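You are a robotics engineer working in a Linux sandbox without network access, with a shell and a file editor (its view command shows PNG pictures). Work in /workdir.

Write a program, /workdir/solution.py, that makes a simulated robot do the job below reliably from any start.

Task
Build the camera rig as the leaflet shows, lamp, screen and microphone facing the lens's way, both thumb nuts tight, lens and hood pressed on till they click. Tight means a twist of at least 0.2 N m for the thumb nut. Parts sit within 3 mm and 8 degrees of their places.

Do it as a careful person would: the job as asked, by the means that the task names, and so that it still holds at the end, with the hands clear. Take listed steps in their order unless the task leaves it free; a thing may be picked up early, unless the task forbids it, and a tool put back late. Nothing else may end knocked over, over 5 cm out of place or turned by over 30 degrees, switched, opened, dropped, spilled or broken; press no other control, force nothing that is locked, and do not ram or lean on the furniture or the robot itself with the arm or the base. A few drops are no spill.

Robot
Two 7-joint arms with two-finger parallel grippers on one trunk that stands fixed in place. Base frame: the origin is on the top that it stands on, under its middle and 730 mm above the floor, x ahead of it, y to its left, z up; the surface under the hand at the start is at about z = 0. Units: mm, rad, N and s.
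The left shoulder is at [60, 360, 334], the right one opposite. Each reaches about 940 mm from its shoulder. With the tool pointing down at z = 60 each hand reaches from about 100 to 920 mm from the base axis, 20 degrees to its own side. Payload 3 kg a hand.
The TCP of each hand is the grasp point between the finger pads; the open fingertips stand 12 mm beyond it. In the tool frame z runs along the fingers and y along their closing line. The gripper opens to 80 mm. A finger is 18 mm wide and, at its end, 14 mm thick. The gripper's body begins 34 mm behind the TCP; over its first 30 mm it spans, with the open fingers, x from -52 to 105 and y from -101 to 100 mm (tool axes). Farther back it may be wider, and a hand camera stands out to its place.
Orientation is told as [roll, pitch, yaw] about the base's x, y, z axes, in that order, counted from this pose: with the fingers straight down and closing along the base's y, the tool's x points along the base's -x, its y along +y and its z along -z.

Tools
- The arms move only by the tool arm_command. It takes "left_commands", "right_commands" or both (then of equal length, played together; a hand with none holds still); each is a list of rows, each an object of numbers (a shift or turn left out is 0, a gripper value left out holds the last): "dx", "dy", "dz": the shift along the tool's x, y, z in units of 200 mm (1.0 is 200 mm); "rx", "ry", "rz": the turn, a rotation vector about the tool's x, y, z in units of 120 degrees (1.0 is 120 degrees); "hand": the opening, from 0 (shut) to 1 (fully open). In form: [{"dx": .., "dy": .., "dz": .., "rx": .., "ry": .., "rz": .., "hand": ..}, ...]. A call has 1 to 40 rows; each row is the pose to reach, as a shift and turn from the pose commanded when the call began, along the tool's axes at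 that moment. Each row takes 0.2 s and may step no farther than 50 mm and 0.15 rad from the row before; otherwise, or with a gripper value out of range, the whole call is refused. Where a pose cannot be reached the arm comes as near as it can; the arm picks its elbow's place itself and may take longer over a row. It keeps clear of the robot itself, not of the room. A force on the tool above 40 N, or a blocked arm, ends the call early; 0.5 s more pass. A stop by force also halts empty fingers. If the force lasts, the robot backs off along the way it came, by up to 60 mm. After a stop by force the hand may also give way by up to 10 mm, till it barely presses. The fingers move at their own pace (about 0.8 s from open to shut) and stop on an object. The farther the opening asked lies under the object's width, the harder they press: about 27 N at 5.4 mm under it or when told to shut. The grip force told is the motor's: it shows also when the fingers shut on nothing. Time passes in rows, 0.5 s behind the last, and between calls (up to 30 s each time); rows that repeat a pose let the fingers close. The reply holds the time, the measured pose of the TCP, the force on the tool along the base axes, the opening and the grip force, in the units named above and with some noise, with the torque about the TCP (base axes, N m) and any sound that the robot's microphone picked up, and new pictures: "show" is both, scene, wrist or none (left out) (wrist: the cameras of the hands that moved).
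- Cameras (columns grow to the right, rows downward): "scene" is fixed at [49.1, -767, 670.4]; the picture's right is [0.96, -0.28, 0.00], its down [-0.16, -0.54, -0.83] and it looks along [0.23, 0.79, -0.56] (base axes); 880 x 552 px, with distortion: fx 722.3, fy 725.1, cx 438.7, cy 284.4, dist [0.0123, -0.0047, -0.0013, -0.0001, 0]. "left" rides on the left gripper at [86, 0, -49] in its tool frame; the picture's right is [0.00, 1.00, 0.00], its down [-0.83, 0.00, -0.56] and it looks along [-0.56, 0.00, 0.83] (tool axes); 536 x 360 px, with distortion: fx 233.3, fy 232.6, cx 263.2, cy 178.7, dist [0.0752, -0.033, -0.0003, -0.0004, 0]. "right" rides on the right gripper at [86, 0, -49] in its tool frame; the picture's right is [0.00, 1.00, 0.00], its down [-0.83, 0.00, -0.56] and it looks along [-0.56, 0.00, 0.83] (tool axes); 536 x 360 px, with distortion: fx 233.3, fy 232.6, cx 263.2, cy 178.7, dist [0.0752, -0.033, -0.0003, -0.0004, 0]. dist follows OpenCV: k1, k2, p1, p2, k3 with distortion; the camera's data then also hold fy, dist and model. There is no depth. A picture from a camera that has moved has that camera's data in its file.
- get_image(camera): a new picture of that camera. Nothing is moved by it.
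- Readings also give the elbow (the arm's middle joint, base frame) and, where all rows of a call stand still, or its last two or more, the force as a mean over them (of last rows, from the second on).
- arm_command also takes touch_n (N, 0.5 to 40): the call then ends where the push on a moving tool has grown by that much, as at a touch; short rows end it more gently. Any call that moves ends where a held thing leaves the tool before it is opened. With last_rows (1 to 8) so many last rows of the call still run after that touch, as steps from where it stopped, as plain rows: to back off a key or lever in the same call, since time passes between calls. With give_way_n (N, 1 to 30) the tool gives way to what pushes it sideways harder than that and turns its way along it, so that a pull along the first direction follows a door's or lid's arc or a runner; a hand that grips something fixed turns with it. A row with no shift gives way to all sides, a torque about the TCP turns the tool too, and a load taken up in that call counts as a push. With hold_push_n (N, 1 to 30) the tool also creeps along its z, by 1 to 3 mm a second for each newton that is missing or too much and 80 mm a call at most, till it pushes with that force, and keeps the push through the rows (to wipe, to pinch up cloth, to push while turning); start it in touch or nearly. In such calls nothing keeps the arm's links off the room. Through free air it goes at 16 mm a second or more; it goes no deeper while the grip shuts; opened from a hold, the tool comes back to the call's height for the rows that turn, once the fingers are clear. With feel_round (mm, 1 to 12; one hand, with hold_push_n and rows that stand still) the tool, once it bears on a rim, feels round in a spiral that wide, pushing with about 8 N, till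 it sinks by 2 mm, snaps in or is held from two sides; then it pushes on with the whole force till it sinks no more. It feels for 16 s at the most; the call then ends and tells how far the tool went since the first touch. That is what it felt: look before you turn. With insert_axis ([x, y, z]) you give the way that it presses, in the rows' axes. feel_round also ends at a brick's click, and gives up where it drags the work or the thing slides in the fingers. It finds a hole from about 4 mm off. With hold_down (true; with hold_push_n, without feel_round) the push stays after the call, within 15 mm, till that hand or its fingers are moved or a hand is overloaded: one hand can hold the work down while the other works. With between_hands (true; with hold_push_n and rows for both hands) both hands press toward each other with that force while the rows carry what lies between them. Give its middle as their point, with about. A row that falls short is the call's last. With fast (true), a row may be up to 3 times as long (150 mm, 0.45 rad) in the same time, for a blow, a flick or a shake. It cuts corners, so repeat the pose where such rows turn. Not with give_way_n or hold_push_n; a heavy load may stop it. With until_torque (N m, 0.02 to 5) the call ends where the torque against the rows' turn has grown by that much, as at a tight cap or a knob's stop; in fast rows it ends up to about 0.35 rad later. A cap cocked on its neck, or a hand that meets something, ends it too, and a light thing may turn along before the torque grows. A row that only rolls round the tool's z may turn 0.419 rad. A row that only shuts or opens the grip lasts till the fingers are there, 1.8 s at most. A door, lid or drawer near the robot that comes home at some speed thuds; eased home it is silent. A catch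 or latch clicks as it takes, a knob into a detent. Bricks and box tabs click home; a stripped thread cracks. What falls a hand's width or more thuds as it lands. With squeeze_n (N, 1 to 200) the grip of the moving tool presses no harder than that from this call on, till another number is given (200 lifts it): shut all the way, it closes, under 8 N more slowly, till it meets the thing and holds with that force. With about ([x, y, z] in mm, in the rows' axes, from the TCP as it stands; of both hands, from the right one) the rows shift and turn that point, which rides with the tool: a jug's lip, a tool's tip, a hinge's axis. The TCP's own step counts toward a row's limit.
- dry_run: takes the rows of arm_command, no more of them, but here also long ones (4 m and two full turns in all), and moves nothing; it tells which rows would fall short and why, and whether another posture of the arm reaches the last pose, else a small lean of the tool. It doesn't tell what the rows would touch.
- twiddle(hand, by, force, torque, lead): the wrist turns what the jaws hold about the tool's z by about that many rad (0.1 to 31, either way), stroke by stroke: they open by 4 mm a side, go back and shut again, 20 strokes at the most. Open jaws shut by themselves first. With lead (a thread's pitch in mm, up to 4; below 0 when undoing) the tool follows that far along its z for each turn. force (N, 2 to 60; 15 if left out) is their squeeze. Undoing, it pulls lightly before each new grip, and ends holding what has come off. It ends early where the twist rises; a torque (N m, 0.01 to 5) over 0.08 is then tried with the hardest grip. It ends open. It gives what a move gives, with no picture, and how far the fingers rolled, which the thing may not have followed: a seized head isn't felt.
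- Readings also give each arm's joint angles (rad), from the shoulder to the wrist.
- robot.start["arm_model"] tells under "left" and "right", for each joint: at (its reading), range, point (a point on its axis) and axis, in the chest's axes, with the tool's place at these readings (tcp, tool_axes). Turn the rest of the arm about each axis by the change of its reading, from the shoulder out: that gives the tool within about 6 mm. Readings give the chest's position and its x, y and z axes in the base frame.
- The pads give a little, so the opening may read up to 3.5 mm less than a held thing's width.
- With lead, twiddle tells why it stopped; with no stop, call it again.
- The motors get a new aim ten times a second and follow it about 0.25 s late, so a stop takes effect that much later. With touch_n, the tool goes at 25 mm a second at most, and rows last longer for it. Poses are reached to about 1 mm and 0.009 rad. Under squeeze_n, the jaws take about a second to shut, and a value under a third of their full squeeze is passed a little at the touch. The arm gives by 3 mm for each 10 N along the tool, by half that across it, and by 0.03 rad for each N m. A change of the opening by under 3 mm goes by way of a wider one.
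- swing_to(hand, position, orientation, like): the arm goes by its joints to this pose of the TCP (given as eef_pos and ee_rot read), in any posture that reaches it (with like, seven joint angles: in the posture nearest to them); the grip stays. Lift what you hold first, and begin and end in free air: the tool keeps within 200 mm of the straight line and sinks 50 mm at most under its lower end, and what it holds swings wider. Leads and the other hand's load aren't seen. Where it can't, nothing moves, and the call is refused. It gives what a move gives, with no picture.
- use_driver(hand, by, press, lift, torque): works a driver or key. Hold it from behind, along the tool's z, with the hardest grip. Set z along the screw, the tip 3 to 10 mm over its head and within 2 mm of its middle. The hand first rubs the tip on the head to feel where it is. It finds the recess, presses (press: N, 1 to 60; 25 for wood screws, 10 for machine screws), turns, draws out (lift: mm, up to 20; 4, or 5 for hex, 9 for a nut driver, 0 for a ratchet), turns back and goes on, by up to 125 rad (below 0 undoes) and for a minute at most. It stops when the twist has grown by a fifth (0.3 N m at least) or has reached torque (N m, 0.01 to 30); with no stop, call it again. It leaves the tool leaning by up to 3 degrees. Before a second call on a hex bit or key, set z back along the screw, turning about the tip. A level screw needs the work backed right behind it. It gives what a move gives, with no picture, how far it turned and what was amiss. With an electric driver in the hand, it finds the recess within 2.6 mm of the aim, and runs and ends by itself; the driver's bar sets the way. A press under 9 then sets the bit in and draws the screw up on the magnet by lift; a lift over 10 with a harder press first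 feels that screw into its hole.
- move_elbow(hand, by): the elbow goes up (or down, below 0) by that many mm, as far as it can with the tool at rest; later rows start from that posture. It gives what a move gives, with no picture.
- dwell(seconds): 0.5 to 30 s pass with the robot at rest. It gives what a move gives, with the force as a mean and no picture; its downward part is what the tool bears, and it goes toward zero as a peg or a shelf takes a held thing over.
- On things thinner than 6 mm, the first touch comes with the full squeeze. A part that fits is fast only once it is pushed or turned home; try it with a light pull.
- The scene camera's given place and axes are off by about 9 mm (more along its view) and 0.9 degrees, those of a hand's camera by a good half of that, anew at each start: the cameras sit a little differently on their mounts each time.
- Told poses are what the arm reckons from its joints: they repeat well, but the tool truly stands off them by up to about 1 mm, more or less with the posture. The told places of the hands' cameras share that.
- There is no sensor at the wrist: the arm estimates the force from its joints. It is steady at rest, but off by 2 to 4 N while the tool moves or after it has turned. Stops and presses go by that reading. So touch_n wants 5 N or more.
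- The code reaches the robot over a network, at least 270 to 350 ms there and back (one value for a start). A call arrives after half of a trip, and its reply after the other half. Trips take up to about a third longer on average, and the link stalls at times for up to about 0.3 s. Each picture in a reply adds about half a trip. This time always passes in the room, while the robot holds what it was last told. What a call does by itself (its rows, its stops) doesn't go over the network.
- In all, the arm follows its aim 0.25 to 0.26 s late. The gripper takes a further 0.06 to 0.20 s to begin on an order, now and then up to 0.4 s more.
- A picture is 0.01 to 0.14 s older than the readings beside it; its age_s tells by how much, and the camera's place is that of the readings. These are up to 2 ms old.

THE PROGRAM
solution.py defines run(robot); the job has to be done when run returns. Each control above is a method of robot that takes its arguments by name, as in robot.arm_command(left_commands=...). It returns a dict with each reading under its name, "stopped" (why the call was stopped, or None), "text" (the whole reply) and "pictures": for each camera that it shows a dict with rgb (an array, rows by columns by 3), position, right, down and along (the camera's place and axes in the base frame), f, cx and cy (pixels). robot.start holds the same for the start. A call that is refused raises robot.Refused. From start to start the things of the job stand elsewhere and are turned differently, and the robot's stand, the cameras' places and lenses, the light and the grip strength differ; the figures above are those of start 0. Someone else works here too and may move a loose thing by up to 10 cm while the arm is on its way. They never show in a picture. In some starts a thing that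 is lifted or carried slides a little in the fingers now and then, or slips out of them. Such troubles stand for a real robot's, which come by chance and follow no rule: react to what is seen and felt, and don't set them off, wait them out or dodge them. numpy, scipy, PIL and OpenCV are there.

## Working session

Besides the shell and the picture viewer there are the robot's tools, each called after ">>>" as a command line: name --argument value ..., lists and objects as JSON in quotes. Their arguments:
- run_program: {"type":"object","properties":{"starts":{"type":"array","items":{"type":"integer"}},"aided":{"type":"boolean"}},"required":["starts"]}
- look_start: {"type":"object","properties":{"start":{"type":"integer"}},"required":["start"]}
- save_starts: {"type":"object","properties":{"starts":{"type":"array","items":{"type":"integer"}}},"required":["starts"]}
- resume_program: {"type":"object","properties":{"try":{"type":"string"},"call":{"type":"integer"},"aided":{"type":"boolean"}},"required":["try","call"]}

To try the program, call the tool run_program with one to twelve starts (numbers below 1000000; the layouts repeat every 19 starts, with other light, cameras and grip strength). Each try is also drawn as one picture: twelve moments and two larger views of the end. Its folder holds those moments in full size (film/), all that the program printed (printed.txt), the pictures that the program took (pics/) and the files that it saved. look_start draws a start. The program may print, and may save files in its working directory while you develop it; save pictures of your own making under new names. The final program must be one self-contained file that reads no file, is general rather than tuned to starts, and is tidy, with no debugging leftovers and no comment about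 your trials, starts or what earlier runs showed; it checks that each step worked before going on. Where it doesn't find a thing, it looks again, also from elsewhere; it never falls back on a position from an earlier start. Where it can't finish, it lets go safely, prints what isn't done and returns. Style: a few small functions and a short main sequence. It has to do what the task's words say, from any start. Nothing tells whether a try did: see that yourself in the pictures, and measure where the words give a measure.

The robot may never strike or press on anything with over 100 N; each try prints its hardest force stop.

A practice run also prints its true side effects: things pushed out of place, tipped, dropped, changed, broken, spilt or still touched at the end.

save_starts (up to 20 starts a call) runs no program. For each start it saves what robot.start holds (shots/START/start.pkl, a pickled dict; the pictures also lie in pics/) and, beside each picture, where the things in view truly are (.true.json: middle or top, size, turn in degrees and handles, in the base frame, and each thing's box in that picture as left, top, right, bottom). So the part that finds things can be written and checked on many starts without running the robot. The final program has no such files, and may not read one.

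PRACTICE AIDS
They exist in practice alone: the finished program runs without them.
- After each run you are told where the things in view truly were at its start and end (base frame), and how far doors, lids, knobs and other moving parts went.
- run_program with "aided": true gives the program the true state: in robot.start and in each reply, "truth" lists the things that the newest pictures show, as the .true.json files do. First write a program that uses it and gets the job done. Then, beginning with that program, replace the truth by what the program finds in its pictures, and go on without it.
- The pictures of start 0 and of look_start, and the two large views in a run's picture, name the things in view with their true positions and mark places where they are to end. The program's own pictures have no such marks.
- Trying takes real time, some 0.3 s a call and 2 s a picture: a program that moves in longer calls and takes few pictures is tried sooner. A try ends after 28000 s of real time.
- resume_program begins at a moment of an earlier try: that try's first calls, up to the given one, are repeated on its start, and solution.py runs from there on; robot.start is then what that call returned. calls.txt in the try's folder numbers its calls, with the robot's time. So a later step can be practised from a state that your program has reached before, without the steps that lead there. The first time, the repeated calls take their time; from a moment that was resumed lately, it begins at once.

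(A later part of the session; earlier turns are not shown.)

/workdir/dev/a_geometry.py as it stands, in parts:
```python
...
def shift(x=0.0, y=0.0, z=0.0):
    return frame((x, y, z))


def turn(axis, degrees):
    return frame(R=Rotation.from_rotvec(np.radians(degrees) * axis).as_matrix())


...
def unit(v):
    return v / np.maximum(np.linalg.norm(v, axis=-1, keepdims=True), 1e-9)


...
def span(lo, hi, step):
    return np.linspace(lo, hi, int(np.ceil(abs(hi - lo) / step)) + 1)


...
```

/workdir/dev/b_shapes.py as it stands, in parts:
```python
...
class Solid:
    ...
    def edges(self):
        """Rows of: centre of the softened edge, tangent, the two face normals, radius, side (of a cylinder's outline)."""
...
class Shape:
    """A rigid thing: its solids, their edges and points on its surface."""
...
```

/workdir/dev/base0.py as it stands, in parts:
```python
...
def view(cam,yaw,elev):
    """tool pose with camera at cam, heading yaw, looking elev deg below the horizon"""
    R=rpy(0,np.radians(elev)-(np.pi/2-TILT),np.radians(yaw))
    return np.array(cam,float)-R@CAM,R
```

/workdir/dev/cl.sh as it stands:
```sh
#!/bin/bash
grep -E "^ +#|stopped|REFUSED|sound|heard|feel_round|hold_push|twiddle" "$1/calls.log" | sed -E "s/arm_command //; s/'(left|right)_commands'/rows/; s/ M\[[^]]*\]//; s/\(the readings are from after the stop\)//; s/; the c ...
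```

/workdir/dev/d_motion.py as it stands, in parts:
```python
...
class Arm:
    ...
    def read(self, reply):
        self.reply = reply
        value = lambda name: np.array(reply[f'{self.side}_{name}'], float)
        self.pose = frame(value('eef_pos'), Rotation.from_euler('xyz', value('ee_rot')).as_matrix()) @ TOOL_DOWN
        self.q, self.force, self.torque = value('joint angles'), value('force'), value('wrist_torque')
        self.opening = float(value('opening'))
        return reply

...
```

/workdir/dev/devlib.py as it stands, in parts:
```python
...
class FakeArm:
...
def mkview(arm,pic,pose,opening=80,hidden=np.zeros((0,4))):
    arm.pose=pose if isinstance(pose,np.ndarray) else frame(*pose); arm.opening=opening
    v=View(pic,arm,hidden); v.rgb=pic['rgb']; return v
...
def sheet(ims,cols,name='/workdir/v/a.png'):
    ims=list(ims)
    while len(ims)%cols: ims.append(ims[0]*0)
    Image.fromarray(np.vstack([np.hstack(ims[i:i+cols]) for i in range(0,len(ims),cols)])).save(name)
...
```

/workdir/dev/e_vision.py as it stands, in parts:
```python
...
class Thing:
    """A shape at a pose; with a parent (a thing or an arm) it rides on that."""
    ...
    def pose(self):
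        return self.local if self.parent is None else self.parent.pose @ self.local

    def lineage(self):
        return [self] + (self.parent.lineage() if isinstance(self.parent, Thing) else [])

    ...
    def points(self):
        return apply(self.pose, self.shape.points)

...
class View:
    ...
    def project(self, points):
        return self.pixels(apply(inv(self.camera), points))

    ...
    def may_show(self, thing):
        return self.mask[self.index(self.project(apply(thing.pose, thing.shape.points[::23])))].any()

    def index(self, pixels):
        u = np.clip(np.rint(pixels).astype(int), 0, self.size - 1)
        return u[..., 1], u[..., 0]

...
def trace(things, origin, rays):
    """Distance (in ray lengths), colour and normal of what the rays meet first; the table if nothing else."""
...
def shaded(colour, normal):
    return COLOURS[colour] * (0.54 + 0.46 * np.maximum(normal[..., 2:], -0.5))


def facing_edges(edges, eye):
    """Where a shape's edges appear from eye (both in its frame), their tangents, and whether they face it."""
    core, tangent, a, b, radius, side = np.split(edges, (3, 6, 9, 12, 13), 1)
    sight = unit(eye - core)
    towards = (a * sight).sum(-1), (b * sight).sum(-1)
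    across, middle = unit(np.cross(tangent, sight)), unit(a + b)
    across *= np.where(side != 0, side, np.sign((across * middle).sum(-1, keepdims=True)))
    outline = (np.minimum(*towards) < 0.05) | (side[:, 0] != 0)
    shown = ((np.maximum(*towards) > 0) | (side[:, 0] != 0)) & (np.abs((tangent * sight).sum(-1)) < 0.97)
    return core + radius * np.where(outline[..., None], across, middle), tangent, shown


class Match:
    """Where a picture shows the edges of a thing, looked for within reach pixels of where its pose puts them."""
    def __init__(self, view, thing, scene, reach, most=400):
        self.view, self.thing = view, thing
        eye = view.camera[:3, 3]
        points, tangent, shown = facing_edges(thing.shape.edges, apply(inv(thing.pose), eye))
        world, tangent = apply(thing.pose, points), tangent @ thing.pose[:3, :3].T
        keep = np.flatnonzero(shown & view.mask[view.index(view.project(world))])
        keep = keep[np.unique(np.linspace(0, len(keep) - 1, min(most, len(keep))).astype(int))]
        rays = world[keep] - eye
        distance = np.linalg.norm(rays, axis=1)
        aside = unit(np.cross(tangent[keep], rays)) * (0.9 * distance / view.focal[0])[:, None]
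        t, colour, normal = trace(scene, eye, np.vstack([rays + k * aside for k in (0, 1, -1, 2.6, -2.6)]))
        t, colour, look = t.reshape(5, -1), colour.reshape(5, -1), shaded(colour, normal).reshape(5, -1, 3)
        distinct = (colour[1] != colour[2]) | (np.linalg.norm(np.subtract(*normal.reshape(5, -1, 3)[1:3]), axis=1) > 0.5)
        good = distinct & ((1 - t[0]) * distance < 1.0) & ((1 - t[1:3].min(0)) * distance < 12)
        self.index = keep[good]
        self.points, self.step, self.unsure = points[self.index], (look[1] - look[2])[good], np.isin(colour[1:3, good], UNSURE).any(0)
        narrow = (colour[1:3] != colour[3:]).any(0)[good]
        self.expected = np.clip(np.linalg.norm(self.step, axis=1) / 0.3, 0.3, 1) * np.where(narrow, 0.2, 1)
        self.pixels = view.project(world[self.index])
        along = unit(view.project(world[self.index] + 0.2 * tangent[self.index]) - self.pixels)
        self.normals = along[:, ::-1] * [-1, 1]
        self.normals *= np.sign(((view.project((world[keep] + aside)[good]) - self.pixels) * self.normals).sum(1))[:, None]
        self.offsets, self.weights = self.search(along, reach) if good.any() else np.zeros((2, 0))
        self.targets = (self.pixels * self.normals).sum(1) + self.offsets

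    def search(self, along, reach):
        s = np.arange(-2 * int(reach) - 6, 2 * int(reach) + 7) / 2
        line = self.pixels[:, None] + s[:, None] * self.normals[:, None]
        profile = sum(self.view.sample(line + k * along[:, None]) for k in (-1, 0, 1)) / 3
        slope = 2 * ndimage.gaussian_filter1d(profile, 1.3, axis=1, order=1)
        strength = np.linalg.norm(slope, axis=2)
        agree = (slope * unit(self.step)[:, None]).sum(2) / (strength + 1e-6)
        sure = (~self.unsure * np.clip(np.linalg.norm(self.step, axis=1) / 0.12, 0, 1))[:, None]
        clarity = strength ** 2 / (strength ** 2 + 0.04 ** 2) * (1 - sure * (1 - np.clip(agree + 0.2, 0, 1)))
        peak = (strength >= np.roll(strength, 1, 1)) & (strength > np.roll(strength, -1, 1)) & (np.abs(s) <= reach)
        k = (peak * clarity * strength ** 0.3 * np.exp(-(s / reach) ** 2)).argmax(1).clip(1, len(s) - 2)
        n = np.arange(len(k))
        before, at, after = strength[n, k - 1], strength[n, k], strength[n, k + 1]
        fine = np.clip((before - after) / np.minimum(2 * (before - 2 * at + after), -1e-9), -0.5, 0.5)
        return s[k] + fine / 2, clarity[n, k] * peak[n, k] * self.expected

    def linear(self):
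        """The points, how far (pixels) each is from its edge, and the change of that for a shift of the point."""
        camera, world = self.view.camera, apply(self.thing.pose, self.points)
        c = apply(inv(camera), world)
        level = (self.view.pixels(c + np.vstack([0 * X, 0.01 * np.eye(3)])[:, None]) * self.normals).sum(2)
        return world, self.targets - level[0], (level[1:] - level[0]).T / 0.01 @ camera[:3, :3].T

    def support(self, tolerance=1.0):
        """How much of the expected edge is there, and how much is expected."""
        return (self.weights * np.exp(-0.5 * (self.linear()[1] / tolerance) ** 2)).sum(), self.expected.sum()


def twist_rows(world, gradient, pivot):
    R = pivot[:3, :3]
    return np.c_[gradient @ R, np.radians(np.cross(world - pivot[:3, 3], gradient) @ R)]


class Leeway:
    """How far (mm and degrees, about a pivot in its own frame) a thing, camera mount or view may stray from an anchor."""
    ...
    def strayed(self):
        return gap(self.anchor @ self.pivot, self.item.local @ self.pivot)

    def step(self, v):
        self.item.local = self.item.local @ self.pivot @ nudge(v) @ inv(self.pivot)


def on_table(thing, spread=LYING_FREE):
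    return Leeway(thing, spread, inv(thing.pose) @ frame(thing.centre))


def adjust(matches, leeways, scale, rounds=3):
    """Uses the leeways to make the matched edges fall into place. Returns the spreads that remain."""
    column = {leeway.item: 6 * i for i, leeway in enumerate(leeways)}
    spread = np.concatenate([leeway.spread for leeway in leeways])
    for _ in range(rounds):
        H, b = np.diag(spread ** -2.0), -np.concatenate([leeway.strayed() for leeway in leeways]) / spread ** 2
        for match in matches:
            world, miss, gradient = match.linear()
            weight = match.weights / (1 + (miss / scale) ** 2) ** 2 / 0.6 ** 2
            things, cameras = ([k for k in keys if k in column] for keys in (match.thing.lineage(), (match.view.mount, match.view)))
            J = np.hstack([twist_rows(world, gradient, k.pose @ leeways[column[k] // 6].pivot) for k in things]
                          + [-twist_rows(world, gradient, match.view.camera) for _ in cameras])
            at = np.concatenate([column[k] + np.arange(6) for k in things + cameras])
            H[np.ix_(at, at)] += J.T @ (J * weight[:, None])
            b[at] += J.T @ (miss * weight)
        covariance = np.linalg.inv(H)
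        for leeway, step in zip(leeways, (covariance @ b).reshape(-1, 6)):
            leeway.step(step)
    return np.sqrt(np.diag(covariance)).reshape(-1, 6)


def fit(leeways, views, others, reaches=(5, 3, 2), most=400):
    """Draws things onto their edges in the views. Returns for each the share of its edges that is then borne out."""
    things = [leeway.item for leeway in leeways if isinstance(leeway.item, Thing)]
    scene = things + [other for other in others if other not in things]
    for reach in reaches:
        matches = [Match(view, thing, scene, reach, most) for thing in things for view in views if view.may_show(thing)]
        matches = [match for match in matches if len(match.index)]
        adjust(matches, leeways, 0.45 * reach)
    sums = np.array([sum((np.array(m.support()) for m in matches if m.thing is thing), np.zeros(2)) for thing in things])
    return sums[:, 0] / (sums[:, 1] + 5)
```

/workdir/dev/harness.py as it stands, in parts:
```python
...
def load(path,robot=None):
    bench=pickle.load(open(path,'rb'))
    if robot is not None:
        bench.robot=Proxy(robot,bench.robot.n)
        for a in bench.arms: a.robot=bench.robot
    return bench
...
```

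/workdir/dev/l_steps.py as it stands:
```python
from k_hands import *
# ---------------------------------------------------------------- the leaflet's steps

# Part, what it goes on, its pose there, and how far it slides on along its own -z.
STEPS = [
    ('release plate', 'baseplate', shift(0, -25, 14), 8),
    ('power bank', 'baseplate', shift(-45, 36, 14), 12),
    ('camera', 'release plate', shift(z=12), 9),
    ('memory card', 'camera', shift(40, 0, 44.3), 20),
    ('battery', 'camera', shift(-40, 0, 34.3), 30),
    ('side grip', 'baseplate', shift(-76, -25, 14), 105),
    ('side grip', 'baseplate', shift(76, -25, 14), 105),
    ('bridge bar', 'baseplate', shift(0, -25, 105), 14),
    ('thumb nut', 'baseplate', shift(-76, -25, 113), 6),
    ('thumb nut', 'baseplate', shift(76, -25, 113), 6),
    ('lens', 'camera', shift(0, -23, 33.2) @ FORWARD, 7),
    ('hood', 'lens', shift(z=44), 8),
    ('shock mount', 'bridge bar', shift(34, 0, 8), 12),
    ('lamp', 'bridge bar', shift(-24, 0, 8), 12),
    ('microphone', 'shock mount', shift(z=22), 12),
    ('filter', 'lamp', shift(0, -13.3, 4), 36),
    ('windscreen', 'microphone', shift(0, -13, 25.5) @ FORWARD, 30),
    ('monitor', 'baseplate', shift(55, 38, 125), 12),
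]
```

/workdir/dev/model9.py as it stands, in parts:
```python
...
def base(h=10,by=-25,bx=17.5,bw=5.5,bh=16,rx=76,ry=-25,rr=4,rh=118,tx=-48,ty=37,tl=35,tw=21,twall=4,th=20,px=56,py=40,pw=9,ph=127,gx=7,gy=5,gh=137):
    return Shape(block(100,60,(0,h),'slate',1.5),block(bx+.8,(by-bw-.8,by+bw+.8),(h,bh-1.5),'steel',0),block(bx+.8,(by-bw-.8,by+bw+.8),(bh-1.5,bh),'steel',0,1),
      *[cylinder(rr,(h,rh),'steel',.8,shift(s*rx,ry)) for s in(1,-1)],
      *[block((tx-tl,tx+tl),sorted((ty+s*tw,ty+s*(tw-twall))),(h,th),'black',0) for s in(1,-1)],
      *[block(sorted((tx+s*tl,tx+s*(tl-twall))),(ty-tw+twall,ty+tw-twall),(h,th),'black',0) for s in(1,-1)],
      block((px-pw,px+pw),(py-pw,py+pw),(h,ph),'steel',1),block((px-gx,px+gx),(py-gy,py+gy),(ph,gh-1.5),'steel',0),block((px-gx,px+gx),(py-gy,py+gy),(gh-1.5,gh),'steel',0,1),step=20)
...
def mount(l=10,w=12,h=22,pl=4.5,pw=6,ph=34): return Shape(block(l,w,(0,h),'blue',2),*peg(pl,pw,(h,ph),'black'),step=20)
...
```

```bash
cd /workdir/runs/015_start10; /workdir/dev/cl.sh . 400 > c.txt; grep -E "=====|home|felt" c.txt | head -24 | cut -c1-70; awk '/===== thumb/{f=1} f' c.txt; tail -3 calls.log | cut -c1-200
```

```text
 # ===== release plate left 32 0.71
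 # home [-0.03 0.04 -1.21 0.09 0.05 -0.03] [1. -0.4 -1.1]
 # ===== power bank right 32 0.26
 # home [0.47 0.32 1.19 0.11 -0.47 0.21] [-0.2 0. 1.2]
 # ===== camera left 53 0.26
 # felt [-0.11 3.04 0.14 -0.49 -0.28 -0.12]
 # home [0.31 3.24 0.14 -0.49 -0.34 -0.12] [-0.3 0.3 -2.7]
 # ===== memory card left 2.20 -0.00
 # home [0.81 0.44 0.37 0.09 0.05 -0.19] [0. 1.2 3.1]
 # ===== battery right 30 -0.00
 # home [1.33 -0.42 -0.7 0.05 -0.38 0.09] [-1.7 -1.4 1.1]
 # ===== side grip right 27.80 0.50
 # home [0.07 0.52 0.75 0.22 0.02 0.06] [-0.5 0.6 -0.6]
 # ===== side grip left 27.80 -0.00
 # home [0.3 0.23 0.33 -0.1 0.13 -0.09] [1.8 -1.3 1.8]
 # ===== bridge bar left 36 0.50
 # home [0.55 0.64 0.8 0.3 -0.03 0.06] [-0.2 0.7 0.3]
 # ===== thumb nut left 27 -0.00
 # ===== lens right 48 -0.26
 # home [-0.66 -0.71 4.34 -0.12 -0.33 -0.03] [-3. 1.1 -0.1]
 # ===== hood right 53.60 -0.50
 # home [0.34 -0.14 13.38 -0.04 -0.35 0.21] [-1.5 1.6 1.7]
 # ===== shock mount right 24 0.26
 # felt [0.32 -2.89 12.24 0.06 -0.25 -1.24]
 # ===== thumb nut left 27 -0.00
 # close-up thumb nut 0.89 [2.11 -0.02 -0. -0. -0. 0.71]
 # opening 25.80 27
 # line up [0.52 0.53] hand [-0.68 0.82 -0.14 -0.13 -0.52 0.01] base [0.75 0.49 1.34 -0.07 -0.02 0. ] off [1.01 0.42 -0.17 -0.11 -0.42 -0.25]
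 # line up [0.49 0.54] hand [-0.63 0.81 -0.16 -0.13 -0.51 0.01] base [0.66 0.46 0.79 -0.03 -0.03 -0.08] off [-0.02 0.54 -0.05 0.13 -0.1 -0.17]
256 t444 {rows: 12, touch_n: 6} -> [425. 2.7 133.9] F[-1.1 -1.9 1.1] o25.8 g33.8 row 5 : TOUCH{stopped in row 5 (left hand): "the force on the tool changed by as much as was asked; the commanded pose now lies on the rows line, as far along as the tool got"}
 # mouth [-0.15 0.07 7.95 0.02 0.01 -0.11]
257 t509 twiddle {hand: left, by: 20, lead: 1.25, torque: 0.3} -> [424.8 4.1 128.8] F[-1.8 -1. -0.9] o40.8 g0.1 {fingers rolled: 18.675, strokes: 7}
 # twiddled [-1.38 -2.12 2.85 0.48 0.18 -170.97] 40.80 ue: [-0.44, 0.04, -0.18] | right_opening: 35.0 | right_gripper_force: 0.2 | right_joint angles: [-0.239, -0.881, -0.009, 2.436, -0.007, 1.588, -0.246] | right_elbow: [-126.1, -315.0, 599.0] | chest position: [0.1, -0.0, 334.0] | chest axes: [[1.0, 0.0, 0.0], [0.0, 1.0, 0.0], [0.0, 0.0, 1.0]] | fingers rolled: 18.675 | strokes: 7
259 t573 twiddle {hand: left, by: 20, lead: 1.25, torque: 0.3} -> [424.6 3. 125.8] F[-1.1 0.5 -0.7] o40.8 g0.1 {fingers rolled: 15.708, strokes: 6}
 # twiddled [-0.26 -2.24 -0.14 0.49 -1.03 -171.95] 40.80 que: [-0.61, 0.01, -0.2] | right_opening: 35.0 | right_gripper_force: 0.0 | right_joint angles: [-0.239, -0.881, -0.009, 2.436, -0.007, 1.588, -0.246] | right_elbow: [-126.1, -315.0, 599.0] | chest position: [0.1, -0.0, 334.0] | chest axes: [[1.0, 0.0, 0.0], [0.0, 1.0, 0.0], [0.0, 0.0, 1.0]] | fingers rolled: 15.708 | strokes: 6
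261 t611 twiddle {hand: left, by: 20, lead: 1.25, torque: 0.3} -> [423.7 4. 125.6] F[-1.3 -0.7 0.2] o40.8 g0.1 the twist at the wrist rose to the torque asked for {fingers rolled: 4.992, strokes: 4}
 # twiddled [-0.36 -2.82 -0.34 -0.7 -0.8 -103.08] 40.80 _force: 0.0 | right_joint angles: [-0.239, -0.881, -0.009, 2.436, -0.007, 1.588, -0.246] | right_elbow: [-126.1, -315.0, 599.0] | chest position: [0.1, -0.0, 334.0] | chest axes: [[1.0, 0.0, 0.0], [0.0, 1.0, 0.0], [0.0, 0.0, 1.0]] | fingers rolled: 4.992 | strokes: 4 | stopped: the twist at the wrist rose to the torque asked for
 # after [0.58 0.6 ] [-0.55 -1.18 1.93 1.32 -0.11 0.01] [1.52 -0.73 0.05 -0.01 -0.01 1.09]
 # ===== lens right 48 -0.26
 # close-up lens 0.62 [0.23 0.66 0. 0. 0. 14.02]
 # opening 46.90 48
 # line up [0.53 0.26] hand [0.72 -0.34 -0.65 -0.07 0.48 0.03] base [0.31 -0.02 -0.42 0.09 0.09 -0.63] off [-2.12 0.51 0.74 -0.19 0.61 0.37]
 # line up [0.54 0.32] hand [0.73 -0.36 -0.66 -0.09 0.47 0.04] base [0.2 1.23 -0.41 0.31 -0.02 -0.72] off [-0.08 1.04 0.23 -0.04 -0.03 0.48]
283 t652 {rows: 9, touch_n: 6} -> [351.6 -57.9 58.7] F[1.1 1.8 -1.9] o46.9 g34.2 row 9 : TOUCH{heard: snap, stopped in row 9 (right hand): "the force on the tool changed by as much as was asked; the commanded pose now lies on the rows line, as far along as the tool got"}
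 # mouth [-0.27 -0.75 5.02 -0.16 0.29 0.02]
284 t655 {rows: 13, touch_n: 20} -> [352.3 -57.9 59.4] F[-3. 1.1 -0.1] o46.9 g34.0 row 13 : TOUCH{stopped in row 13 (right hand): "the force on the tool changed by as much as was asked; the commanded pose now lies on the rows line, as far along as the tool got"}
 # home [-0.66 -0.71 4.34 -0.12 -0.33 -0.03] [-3. 1.1 -0.1]
 # eased [-0.22 -0.86 4.75 -0.07 0.11 0.03]
 # after [0.24 0.35] [-1.2 3.94 3.14 3.72 2.28 0.1 ] [2.19 -1.14 -0.37 0.03 -0.03 -1.32]
 # ===== hood right 53.60 -0.50
 # close-up hood 0.76 [1.66 2.02 0. 0. 0. 27.99]
 # opening 51.70 53.60
 # line up [0.26 0.32] hand [0.03 -0.11 -0.16 -0.06 0.89 0.04] base [-0.98 1.27 0.48 -0.03 0.01 1.43] off [1.66 -1.21 0.89 1.33 0.64 -0.08]
 # line up [0.26 0.37] hand [0.06 -0.13 -0.19 -0.08 0.86 0.06] base [-1.12 1.43 0.82 -0.03 0.02 1.37] off [0.52 -0.13 0.88 0.2 0.02 0.17]
307 t692 {rows: 9, touch_n: 6} -> [314.5 -47.3 61.8] F[-1.6 0.1 -0.2] o51.7 g34.0 row 5 : TOUCH{stopped in row 5 (right hand): "the force on the tool changed by as much as was asked; the commanded pose now lies on the rows line, as far along as the tool got"}
 # mouth [-0.32 -0.57 13.96 0.33 -0.35 0.13]
308 t694 {rows: 4, touch_n: 8} -> [314.6 -47.8 61.7] F[-3.2 0. -0.8] o51.7 g34.0 row 3 : TOUCH{stopped in row 3 (right hand): "the force on the tool changed by as much as was asked; the commanded pose now lies on the rows line, as far along as the tool got"}
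 # deep [-0.02 -0.18 13.75 0.22 -0.62 0.19]
309 t697 {rows: 21, touch_n: 20} -> [314.9 -48.1 61.3] F[-1.5 1.6 1.7] o51.7 g34.1 row 11 : TOUCH{stopped in row 11 (right hand): "the force on the tool changed by as much as was asked; the commanded pose now lies on the rows line, as far along as the tool got"}
 # home [0.34 -0.14 13.38 -0.04 -0.35 0.21] [-1.5 1.6 1.7]
 # eased [0.42 -0.12 13.58 -0.01 -0.25 0.17]
 # after [0.24 0.37] [1.2 -3.22 1.14 -2.84 -2.67 0.11] [2.78 -0.66 -0.18 0. -0.01 0.15]
 # ===== shock mount right 24 0.26
 # close-up shock mount 1.07 [-1.64 -0.08 0. 0. 0. -1.56]
 # opening 23.80 24
 # line up [0.54 0.36] hand [-0.02 -0.35 -0.35 -0.09 0.42 -0.06] base [-0.39 0.72 0.16 0.07 0.02 -0.4 ] off [-1.45 -0.85 -0.14 0. 0.51 0.07]
 # line up [0.56 0.25] hand [0. -0.34 -0.35 -0.07 0.5 -0.08] base [-0.82 1.06 0.29 0.04 0.01 -0.48] off [-0.07 -0.8 -0.25 -0.15 0.09 0.59]
331 t728 {rows: 9, touch_n: 6} -> [403.7 -102.7 141. ] F[0.8 0.3 0.9] o23.8 g33.9 row 8 : TOUCH{stopped in row 8 (right hand): "the force on the tool changed by as much as was asked; the commanded pose now lies on the rows line, as far along as the tool got"}
 # mouth [0.15 -0.11 12.45 -0.16 0.09 0.08]
332 t746 {rows: 2, hold_push_n: 10, feel_round: 3, insert_axis: [-0.25, 0.0, 0.97]} -> [406.5 -103.3 140.8] F[1.8 0.8 7.2] o23.8 g34.4 {the right tool went since the first touch: [2.7, -0.7, 0.0]}
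 # felt [0.32 -2.89 12.24 0.06 -0.25 -1.24]
333 t747 {rows: 4, touch_n: 8} -> [406.1 -104. 141. ] F[-0.9 0.6 0.7] o23.8 g34.0 row 3 : TOUCH{stopped in row 3 (right hand): "the force on the tool changed by as much as was asked; the commanded pose now lies on the rows line, as far along as the tool got"}
 # deep [-0.46 -2.67 12.44 0.12 -0.2 -0.28]
334 t749 {rows: 20, touch_n: 12} -> [406.2 -103.9 141.1] F[0.6 0.2 1.4] o23.8 g34.0 row 6 : TOUCH{stopped in row 6 (right hand): "the force on the tool changed by as much as was asked; the commanded pose now lies on the rows line, as far along as the tool got"}
 # home [-0.34 -2.74 12.54 0.12 -0.2 -0.28] [0.6 0.2 1.4]
 # eased [-0.34 -2.74 12.54 0.12 -0.2 -0.28]
 # after [0.19 0.37] [-3.09 -1.24 -3.65 0.16 2.94 -2.6 ] [-0.45 0.41 -0.35 -0.12 0.06 0.77]
 # ===== lamp left 22 0.26
340 t758 swing_to {hand: right, position: [330.0, -430.0, 480.0]} -> [329.7 -430.7 479.9] F[1.5 2. -1.6] o30.6 g0.0 {heard: thud, thud}
 # close-up lamp 0.93 [0.45 0.71 -0. 0. 0. 1.4 ]
 # opening 21.80 22
 # line up [0.53 0.23] hand [-0.65 0.29 0.6 0.06 -0.5 0.16] base [-1.08 -1.11 -0.23 -0.01 -0.05 -0.23] off [-0.84 1.48 -1.28 -0.33 -0.23 -0.1 ]
 # line up [0.63 0.39] hand [-0.66 0.29 0.6 0.04 -0.5 0.15] base [-3.6 -0.85 -1.68 -0.02 0.14 -0.27] off [-0.44 1.44 1.6 0.06 0.21 0.57]
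356 t785 {rows: 9, touch_n: 6} -> [413.5 -48.5 167.5] F[-0.7 0.9 1. ] o21.8 g33.4 row 8 : TOUCH{stopped in row 8 (left hand): "the force on the tool changed by as much as was asked; the commanded pose now lies on the rows line, as far along as the tool got"}
 # mouth [-0.02 0.25 12.7 0.12 0.21 0.15]
357 t790 {rows: 2, hold_push_n: 10, feel_round: 3, insert_axis: [-0.27, -0.0, 0.96]} -> [411.1 -48.1 155.7] F[-1.6 0.7 1.9] o21.8 g33.7 row 2 : it sank and bears again, or is held from two sides{the left tool went since the first touch: [-2.4, 0.8, -12.0], stopped in row 2 (left hand): it sank and bears again, or is held from two sides; the commanded pose is now the measured one}
 # felt [0.79 -2.33 0.9 -0.1 -0.59 -0.07]
358 t792 {rows: 8, touch_n: 12} -> [411.4 -48.4 155.7] F[-0.4 0.5 0.8] o21.8 g34.1 row 7 : TOUCH{stopped in row 7 (left hand): "the force on the tool changed by as much as was asked; the commanded pose now lies on the rows line, as far along as the tool got"}
 # home [1.01 -1.97 0.9 -0.1 -0.59 -0.07] [-0.4 0.5 0.8]
 # eased [0.7 -1.94 1.6 -0.1 -0.59 -0.07]
 # after [0.54 0.64] [-1.29 1.43 0.85 -0.72 -0.13 0.49] [-1.56 -1.26 0.5 -0.01 -0.01 -0.14]
 # ===== microphone left 19 -0.26
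365 swing_to {hand: left, position: [209.95, -360.4, 81.99]} REFUSED it found no way there; nothing moved
      # ===== microphone left 19 -0.26
364 t799 arm_command {'left_commands': 1} -> [407.8 -62.1 210.4] F[ 0.6  0.4 -1.3] M[ 0.11  0.01 -0.14] o34.7 g0.2  
365 swing_to {'hand': 'left', 'position': [209.95, -360.4, 81.99]} REFUSED it found no way there; nothing moved
```

```bash
cd /workdir/dev
cat > replay.py <<'E'
from harness import *
from devlib import *
from l_steps import *
class Shot:
    def __init__(s,run,n):
        d=pickle.load(open(f'/workdir/runs/{run}/views/{n:04d}.pkl','rb')); s.d=d; s.n=n
        s.arms={k:FakeArm(k,d['mount']) for k in d['poses']}
        for k,a in s.arms.items(): a.pose=d['poses'][k]
        s.arm=s.arms[d['side']]; pic=dict(d['pic'],rgb=cv2.imdecode(d['png'],1))
        s.view=mkview(s.arm,pic,d['pose'],d['opening'],d['hidden']); s.things=[]
        for name,ns,local,parent in d['things']:
            shape=LEAFLET if name=='leaflet' else Shape(HOLDERS['filter']) if name=='holder' else IN_HOLDER[name] if name in IN_HOLDER and ns==2 else SHAPES[name]
            s.things.append(Thing(name,shape,local))
        for t,(_,_,_,p) in zip(s.things,d['things']): t.parent=None if p is None else s.arms[p] if isinstance(p,str) else s.things[p]
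        s.held=next((t for t in s.things if t.parent is s.arm),None)
        s.rig=[t for t in s.things if t.lineage()[-1].name=='baseplate']; s.base=s.rig[0] if s.rig else None
    def named(s,n): return [t for t in s.things if t.name==n]
    def nominal(s):
        for t in s.rig[1:]:
            t.local=min((seat for n,h,seat,*_ in STEPS if n==t.name),key=lambda T:np.linalg.norm(T[:3,3]-t.local[:3,3]))
    def draw(s,things=None,z=1.6,crop=(70,30,466,330)):
        v=s.view; im=(255*np.clip(v.image*.5,0,1)**.6).astype(np.uint8); x0,y0,x1,y1=crop
        M=np.array([[-z,0,z*x1],[0,-z,z*y1]],float); im=cv2.warpAffine(im,M,(int(z*(x1-x0)),int(z*(y1-y0))),flags=cv2.INTER_CUBIC)
        for t in (s.rig+[s.held]*(s.held is not None) if things is None else things):
            m=Match(v,t,s.things,2,1500)
            for p,o,w in zip(m.pixels,m.offsets,m.weights/np.maximum(m.expected,1e-6)):
                q=M@np.r_[p,1]; cv2.circle(im,(int(q[0]*8),int(q[1]*8)),5,(0,255,0) if w>.3 and abs(o)<.6 else (255,255,0) if w>.3 else (255,0,255),-1,8,3)
        cv2.putText(im,str(s.n),(3,14),0,.5,(255,0,0),1); return im
def shots(run): return [int(os.path.basename(f)[:4]) for f in sorted(glob.glob(f'/workdir/runs/{run}/views/*.pkl'))]
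E
cat > /tmp/r1.py <<'E'
import sys; sys.path.insert(0,'/workdir/dev')
from replay import *
R='015_start10'; N=[n for n in shots(R) if n>45]; ims=[]; TR=shift(429.6,-76.6)@turn(Z,-104)
for n in N:
    s=Shot(R,n)
    if s.held is None: continue
    dr=[f'{t.name[:6]}{gap(s.base.pose@h,t.pose)[[0,1,2,5]]}' for t,h in [(t,dict(camera=shift(0,-25,26),bridge=shift(0,-25,105)).get(t.name[:6])) for t in s.rig] if h is not None]
    print(n,s.held.name,'base',gap(TR,s.base.pose),*dr)
for n in (61,108,255,282,306,330):
    n=max(k for k in N if k<=n); s=Shot(R,n); ims.append(s.draw())
sheet(ims,3)
E
python /tmp/r1.py | awk 'NR%3==2' | cut -c1-170
```

```text
60 release plate base [ 0.33  0.66  0.02  0.17 -0.03 -0.2 ]
85 power bank base [ 0.52 -2.13  0.06  0.09 -0.11 -0.13]
109 camera base [-0.31 -2.63  0.54  0.09 -0.06 -0.31]
133 memory card base [-0.54 -1.21  0.86  0.32 -0.03 -0.68] camera[ 0.08 -0.21 -0.09 -0.89]
157 battery base [-0.99 -0.46  0.86  0.16 -0.15 -0.45] camera[0.42 0.27 0.03 0.75]
181 side grip base [-1.65  0.12  0.31  0.15 -0.11 -0.07] camera[ 0.36 -0.03  0.03  0.01]
206 side grip base [-0.11  1.89 -0.1   0.15 -0.05 -0.12] camera[ 0.21 -0.15 -0.01  0.02]
230 bridge bar base [-0.6   1.84 -1.06  0.14  0.01 -0.6 ] camera[ 0.29 -0.28 -0.01  0.04]
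254 thumb nut base [ 0.4   2.41  0.52  0.12 -0.04  0.03] camera[ 0.28 -0.25 -0.01  0.07] bridge[ 0.07  0.    0.03 -0.02]
262 thumb nut base [ 0.41  2.33 -0.03  0.12 -0.   -0.06] camera[ 0.28 -0.25 -0.01  0.07] bridge[0.   0.02 0.05 0.09]
281 lens base [ 0.62  4.17 -0.4   0.02  0.06  0.4 ] camera[ 0.48 -0.5  -0.08  0.37] bridge[-0.22  0.28  0.15  0.61]
305 hood base [-1.27  5.   -0.27  0.1   0.3   0.42] camera[ 0.19 -0.31  0.1   0.3 ] bridge[0.23 0.05 0.12 0.38]
329 shock mount base [-2.11  7.08  0.04  0.07  0.37  0.11] camera[ 0.25 -0.74  0.14  0.71] bridge[-0.21  0.13  0.13  0.51]
354 lamp base [-1.1   5.32 -0.4   0.11  0.21  0.58] camera[ 0.18 -0.55  0.09  0.69] bridge[ 0.57 -0.15  0.11  0.35]
```

View /workdir/v/a.png

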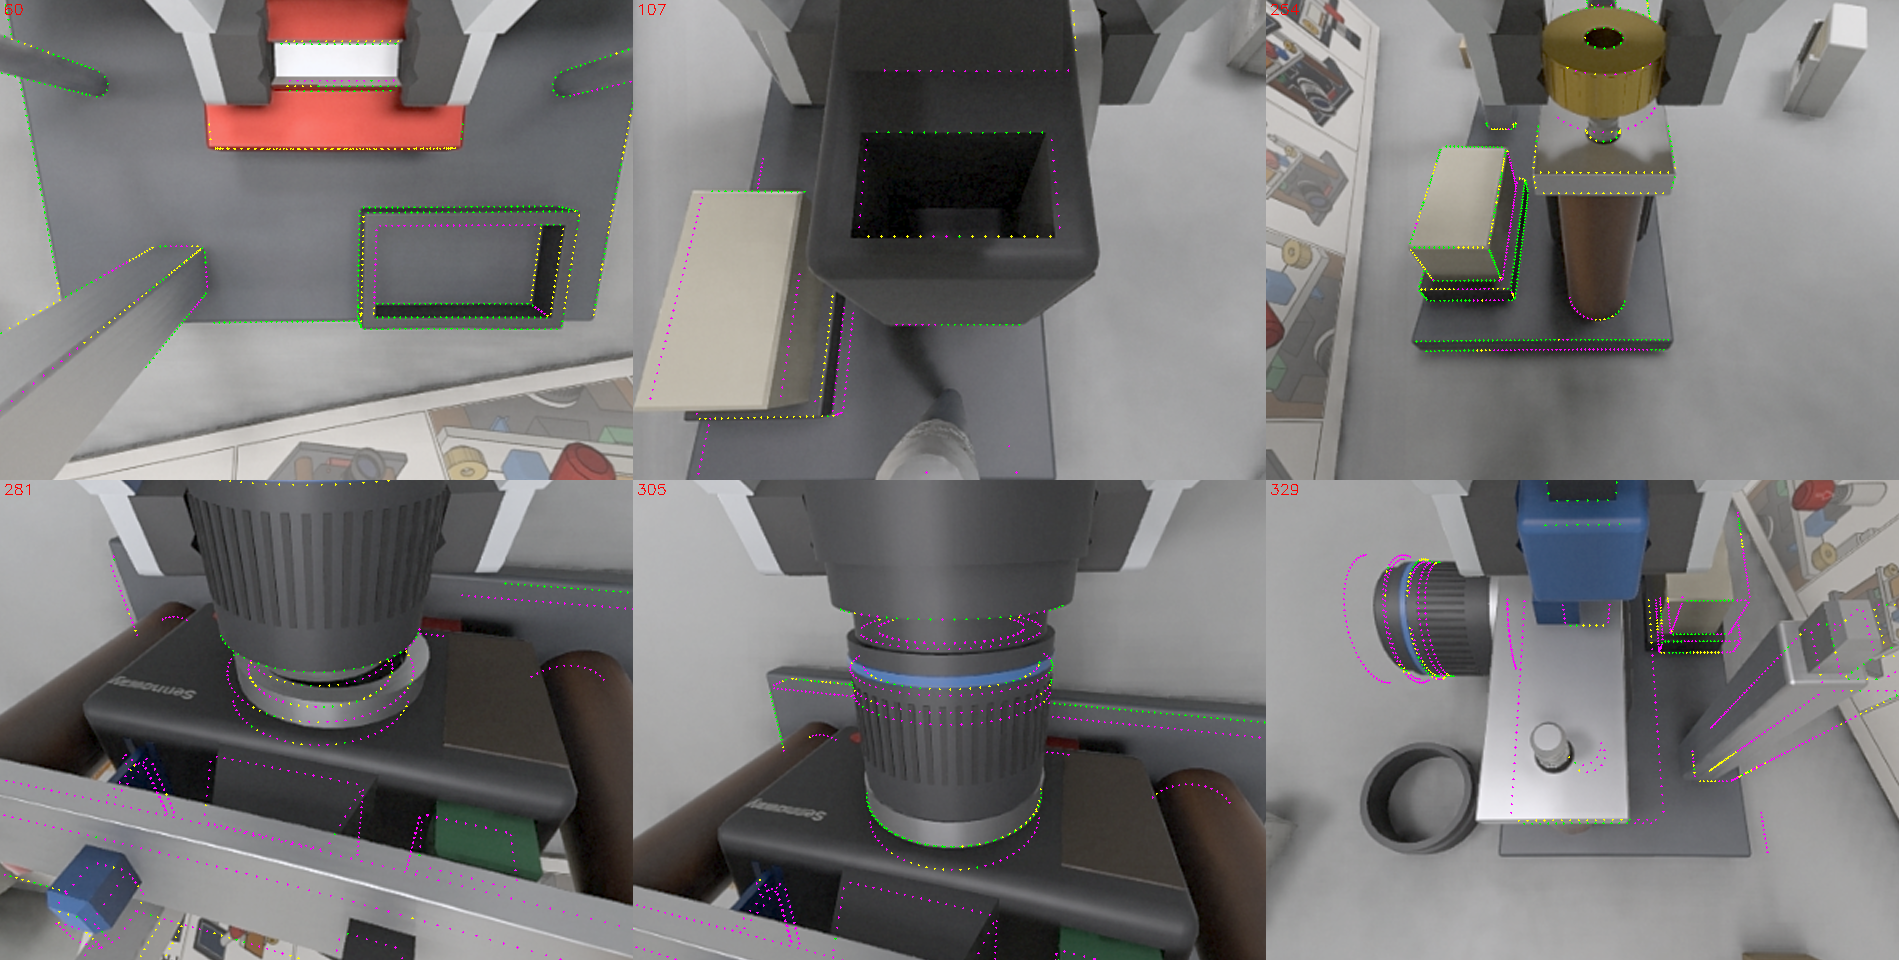

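```bash
cd /workdir/dev; cp e_vision.py /tmp/e_vision_old.py; python - <<'E'
p='e_vision.py'; s=open(p).read()
s=s.replace('''    outline = (np.minimum(*towards) < 0.05) | (side[:, 0] != 0)
    shown = ((np.maximum(*towards) > 0) | (side[:, 0] != 0)) & (np.abs((tangent * sight).sum(-1)) < 0.97)
    return core + radius * np.where(outline[..., None], across, middle), tangent, shown
''','''    square = np.cross(tangent, np.cross(eye - core, tangent))
    lean = np.minimum(radius / np.linalg.norm(square, axis=-1, keepdims=True), 1)
    across = lean * unit(square) + np.sqrt(1 - lean ** 2) * across
    outline = (np.minimum(*towards) < 0.05) | (side[:, 0] != 0)
    shown = ((np.maximum(*towards) > 0) | (side[:, 0] != 0)) & (np.abs((tangent * sight).sum(-1)) < 0.97)
    return core + radius * np.where(outline[..., None], across, middle), tangent, shown, outline
''')
s=s.replace('''their tangents, and whether they face it."""''','''their tangents, whether they face it, and whether as an outline."""''')
s=s.replace("points, tangent, shown = facing_edges(thing.shape.edges","points, tangent, shown, outline = facing_edges(thing.shape.edges")
a=s.index("        aside = unit(np.cross(tangent[keep], rays))"); b=s.index("        self.index = keep[good]")
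s=s[:a]+'''        pixel, soft = distance / view.focal[0], (thing.shape.edges[keep, 12] * (thing.shape.edges[keep, 13] == 0))
        aside = unit(np.cross(tangent[keep], rays))
        t, colour, normal = trace(scene, eye, np.vstack([rays + aside * (np.sign(k) * 0.45 * soft + k * pixel)[:, None] for k in (0, 0.9, -0.9, 2.4, -2.4)]))
        t, colour, look = t.reshape(5, -1), colour.reshape(5, -1), shaded(colour, normal).reshape(5, -1, 3)
        distinct = (colour[1] != colour[2]) | (np.linalg.norm(np.subtract(*normal.reshape(5, -1, 3)[1:3]), axis=1) > 0.5)
        good = distinct & ((1 - t[0]) * distance < 1 + 3 * soft) & ((1 - t[1:3].min(0)) * distance < 12)
        self.blur = np.hypot(0.5, (0.12 + np.where(outline[keep], 0.05, 0.4) * soft) / pixel)[good]
'''+s[b:]
s=s.replace("view.project((world[keep] + aside)[good])","view.project((world[keep] + 0.2 * aside)[good])")
s=s.replace('''        n = np.arange(len(k))
        before,''','''        n, self.peaks = np.arange(len(k)), peak * clarity * (self.expected * 0.5 / self.blur)[:, None]
        before,''')
s=s.replace('''    def support(self, tolerance=1.0):
        """How much of the expected edge is there, and how much is expected."""
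        return (self.weights * np.exp(-0.5 * (self.linear()[1] / tolerance) ** 2)).sum(), self.expected.sum()
''','''    def support(self):
        """How much of the expected edge is there, and how much is expected."""
        return (self.weights * np.exp(-0.5 * (self.linear()[1] / (0.5 + self.blur)) ** 2)).sum(), self.expected.sum()

    def agreement(self, pivot, steps, width):
        """For each of many small steps about a pivot, how much edge lies within about width pixels of the points."""
        world, _, gradient = self.linear()
        bump = np.exp(-0.5 * (np.arange(-8 * width, 8 * width + 1) / (2 * width)) ** 2)
        field = np.minimum(ndimage.convolve1d(self.peaks, bump, axis=1, mode='constant'), self.peaks.max(1, keepdims=True))
        at = np.rint(2 * twist_rows(world, gradient, pivot) @ steps.T).astype(int) + field.shape[1] // 2
        return np.take_along_axis(field, at.clip(0, field.shape[1] - 1), 1).sum(0)
''')
s=s.replace("            weight = match.weights / (1 + (miss / scale) ** 2) ** 2 / 0.6 ** 2\n",
"            weight = match.weights / (1 + miss ** 2 / (scale ** 2 + match.blur ** 2)) ** 2 / match.blur ** 2 / (1 + match.weights.sum() / 25)\n")
s=s.replace('''def fit(leeways''','''def matches_of(things, views, others, reach, most):
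    scene = things + [other for other in others if other not in things]
    matches = [Match(view, thing, scene, reach, most) for thing in things for view in views if view.may_show(thing)]
    return [match for match in matches if len(match.index)]


def hunt(leeway, things, views, others, spread, reach=26):
    """Tries steps of about spread all round, and takes the one that puts most edges of the things onto edges of the views."""
    matches, best = matches_of(things, views, others, reach, 250), np.zeros(6)
    for share, width in ((1, 2), (0.25, 1)) if matches else ():
        steps = best + share * np.array(spread) * RNG.normal(size=(2500, 6)) * span(0, 1, 1 / 2499)[:, None] ** 0.2
        score = sum(match.agreement(leeway.item.pose @ leeway.pivot, steps, width) for match in matches)
        best = steps[np.argmax(score * (1 - 0.012 * ((steps / (np.array(spread) + 1e-6)) ** 2).sum(1)))]
    leeway.step(best)


def fit(leeways''')
a=s.index("    scene = things + [other for other in others if other not in things]\n    for reach"); b=s.index("        adjust(matches")
s=s[:a]+"    for reach in reaches:\n        matches = matches_of(things, views, others, reach, most)\n"+s[b:]
s=s.replace("adjust(matches, leeways, 0.45 * reach)","adjust(matches, leeways, 0.4 * reach)")
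open(p,'w').write(s)
p='h_find.py'; s=open(p).read()
s=s.replace("points, tangent, shown = facing_edges","points, tangent, shown, _ = facing_edges"); open(p,'w').write(s)
E
cat > /tmp/r2.py <<'E'
import sys; sys.path.insert(0,'/workdir/dev')
from replay import *
R=sys.argv[1]; N=[n for n in shots(R) if n>45]; ims=[]; TR=shift(429.6,-76.6)@turn(Z,-104)
S=[Shot(R,n) for n in N]; groups=[]
for s in S:
    if s.held is None: groups.append([])
    else: groups[-1].append(s)
for g in [g for g in groups if len(g)>=3]:
    s=g[0]; part=s.held; t0=time.time(); s.base.local=TR; 
    if R.startswith('015'): s.nominal()
    m0=s.arm.mount.local
    L=[Leeway(part,[1,.15,.8,.4,1,.4],inv(part.local)),on_table(s.base,[3,3,.6,.1,.1,1]),Leeway(s.arm.mount,[.8,.8,.8,.15,.15,.15])]+[Leeway(t,[.2,.2,.1,.15,.15,.5]) for t in s.rig[1:]]
    res=[]
    seats=[(s.named(h)[0],seat) for n,h,seat,*_ in STEPS if n==part.name]
    for k in (0,1):
        s.arm.pose=g[k].arm.pose; v=g[k].view; v.mount=s.arm.mount
        if k==0: hunt(L[1],s.rig,[v],s.things,[3,3,.5,0,0,.8]); hunt(L[0],[part],[v],s.things,[1.5,.8,1.5,0,2,0])
        sup=fit(L,[v],s.things,(4,2,2)); s.view=v
        if k==0: ims.append(s.draw())
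        s.arm.pose=g[2].arm.pose; h,seat=min(seats,key=lambda x:np.linalg.norm((x[0].pose@x[1])[:3,3]-part.pose[:3,3]))
        res.append(gap(h.pose@seat,part.pose)[:3])
    print(f'{part.name[:8]:8}',s.arm.side[0],sup[:2],'home',*res,'hand',L[0].strayed().round(1),'base',L[1].strayed()[[0,1,2,5]].round(1),'mnt',L[2].strayed().round(1),f'{time.time()-t0:.1f}s')
sheet([ims[k] for k in map(int,sys.argv[2:])],3)
E
python /tmp/r2.py 015_start10 0 2 3 8 9 10 11 12 5 | sed -E 's/ +/ /g; s/\[ /[/g'
```

```text
release l [0.68 0.74] home [-0.21 -0.18 -1.07] [0.09 -0.13 -1.09] hand [-1.4 0. 0.9 0. -2.5 -0.1] base [0.4 0.2 0.5 -0.2] mnt [-0.4 -0.1 -0.4 -0.1 0. 0. ] 0.2s
power ba r [0.61 0.77] home [1.28 -0.74 0.22] [1.1 -0.96 0.49] hand [-0.6 -0. 0. 0.2 -1.3 0. ] base [-0.1 0.3 0.1 -0.1] mnt [0.8 -0.4 -0.1 0.1 0. -0. ] 0.2s
camera l [0.44 0.79] home [0. 0.26 0.07] [0.19 0.35 0.02] hand [0.2 0. -0. -0.1 -0. -0. ] base [0.5 0.1 0.1 -0.3] mnt [-0.9 0. 0.3 0. -0.1 -0. ] 0.4s
memory c l [0.12 0.72] home [-0.74 0.31 0.69] [-0.77 0.21 0.67] hand [0. 0. 0. -0.2 -0. 0. ] base [1.1 -0.2 0. -0.2] mnt [-1. -0.1 -0. 0. -0. 0. ] 0.6s
battery r [0.5 0.7] home [-1.29 0.23 0.03] [-0.98 0.1 -0.47] hand [-0.3 0. -0. -0.1 -0.3 0.1] base [0.7 1.1 0.2 -0.1] mnt [-0.3 -0.5 0.2 0. -0. -0. ] 0.7s
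side gri r [0.73 0.77] home [-0.44 -0.09 0.43] [-0.44 -0.22 0.44] hand [0.6 -0. -0.6 0.1 0.1 0. ] base [0. 1.3 -0.3 0. ] mnt [0.2 -0.1 0.2 0. 0. -0. ] 0.8s
side gri l [0.85 0.8 ] home [0.27 0.27 0.65] [0.27 0.29 0.52] hand [-0. 0. -0.3 0.2 0.1 0. ] base [1.4 -0.2 -0.1 -0.4] mnt [-0.7 -0. 0.1 -0. 0. 0. ] 0.6s
bridge b l [0.81 0.67] home [-0.05 0.09 0.66] [-0.01 0.51 0.87] hand [-0. 0. -0.1 -0.2 0.2 0.1] base [0.1 0.3 -0.3 -0.2] mnt [-0.8 -0. -0.4 -0. -0.1 -0. ] 0.9s
thumb nu l [0.5 0.61] home [-0.37 -0.55 2.29] [-0.36 -0.5 2.84] hand [-0.2 0. -0.2 -0. -0.3 0. ] base [1.1 -0.1 -0. -0.3] mnt [-0.8 -0.2 0. 0. -0. 0. ] 1.0s
lens r [0.58 0.73] home [0.83 -0.45 -0.49] [0.91 0.01 -0.58] hand [0.9 0. -0.4 -0.1 0.5 0. ] base [-1.6 1.4 -0.4 0.3] mnt [0.2 -0.3 0.1 -0. 0.1 -0.1] 1.3s
hood r [0.77 0.75] home [-1.46 2.93 7.39] [-1.36 2.88 7.42] hand [1.7 0. -1.3 0. 0.9 -0. ] base [-1.2 1.2 -0.6 0.4] mnt [0.3 -0.3 0.8 -0.1 0.1 -0. ] 1.3s
shock mo r [0.58 0.65] home [0.75 9.37 12.77] [0.51 9.74 12.8 ] hand [0.2 -0. -0.3 0. 0.2 -0. ] base [-0.7 2. -0.2 0.4] mnt [0.4 -0.1 0. 0. -0. -0. ] 1.3s
lamp l [0.68 0.74] home [0.32 0.2 1.24] [0.22 0.03 0.95] hand [0.1 0. -0.3 -0.1 -0.7 0.1] base [0.6 0.2 0. 0.2] mnt [-0.6 -0.1 0.3 -0.1 0. 0. ] 1.7s
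```

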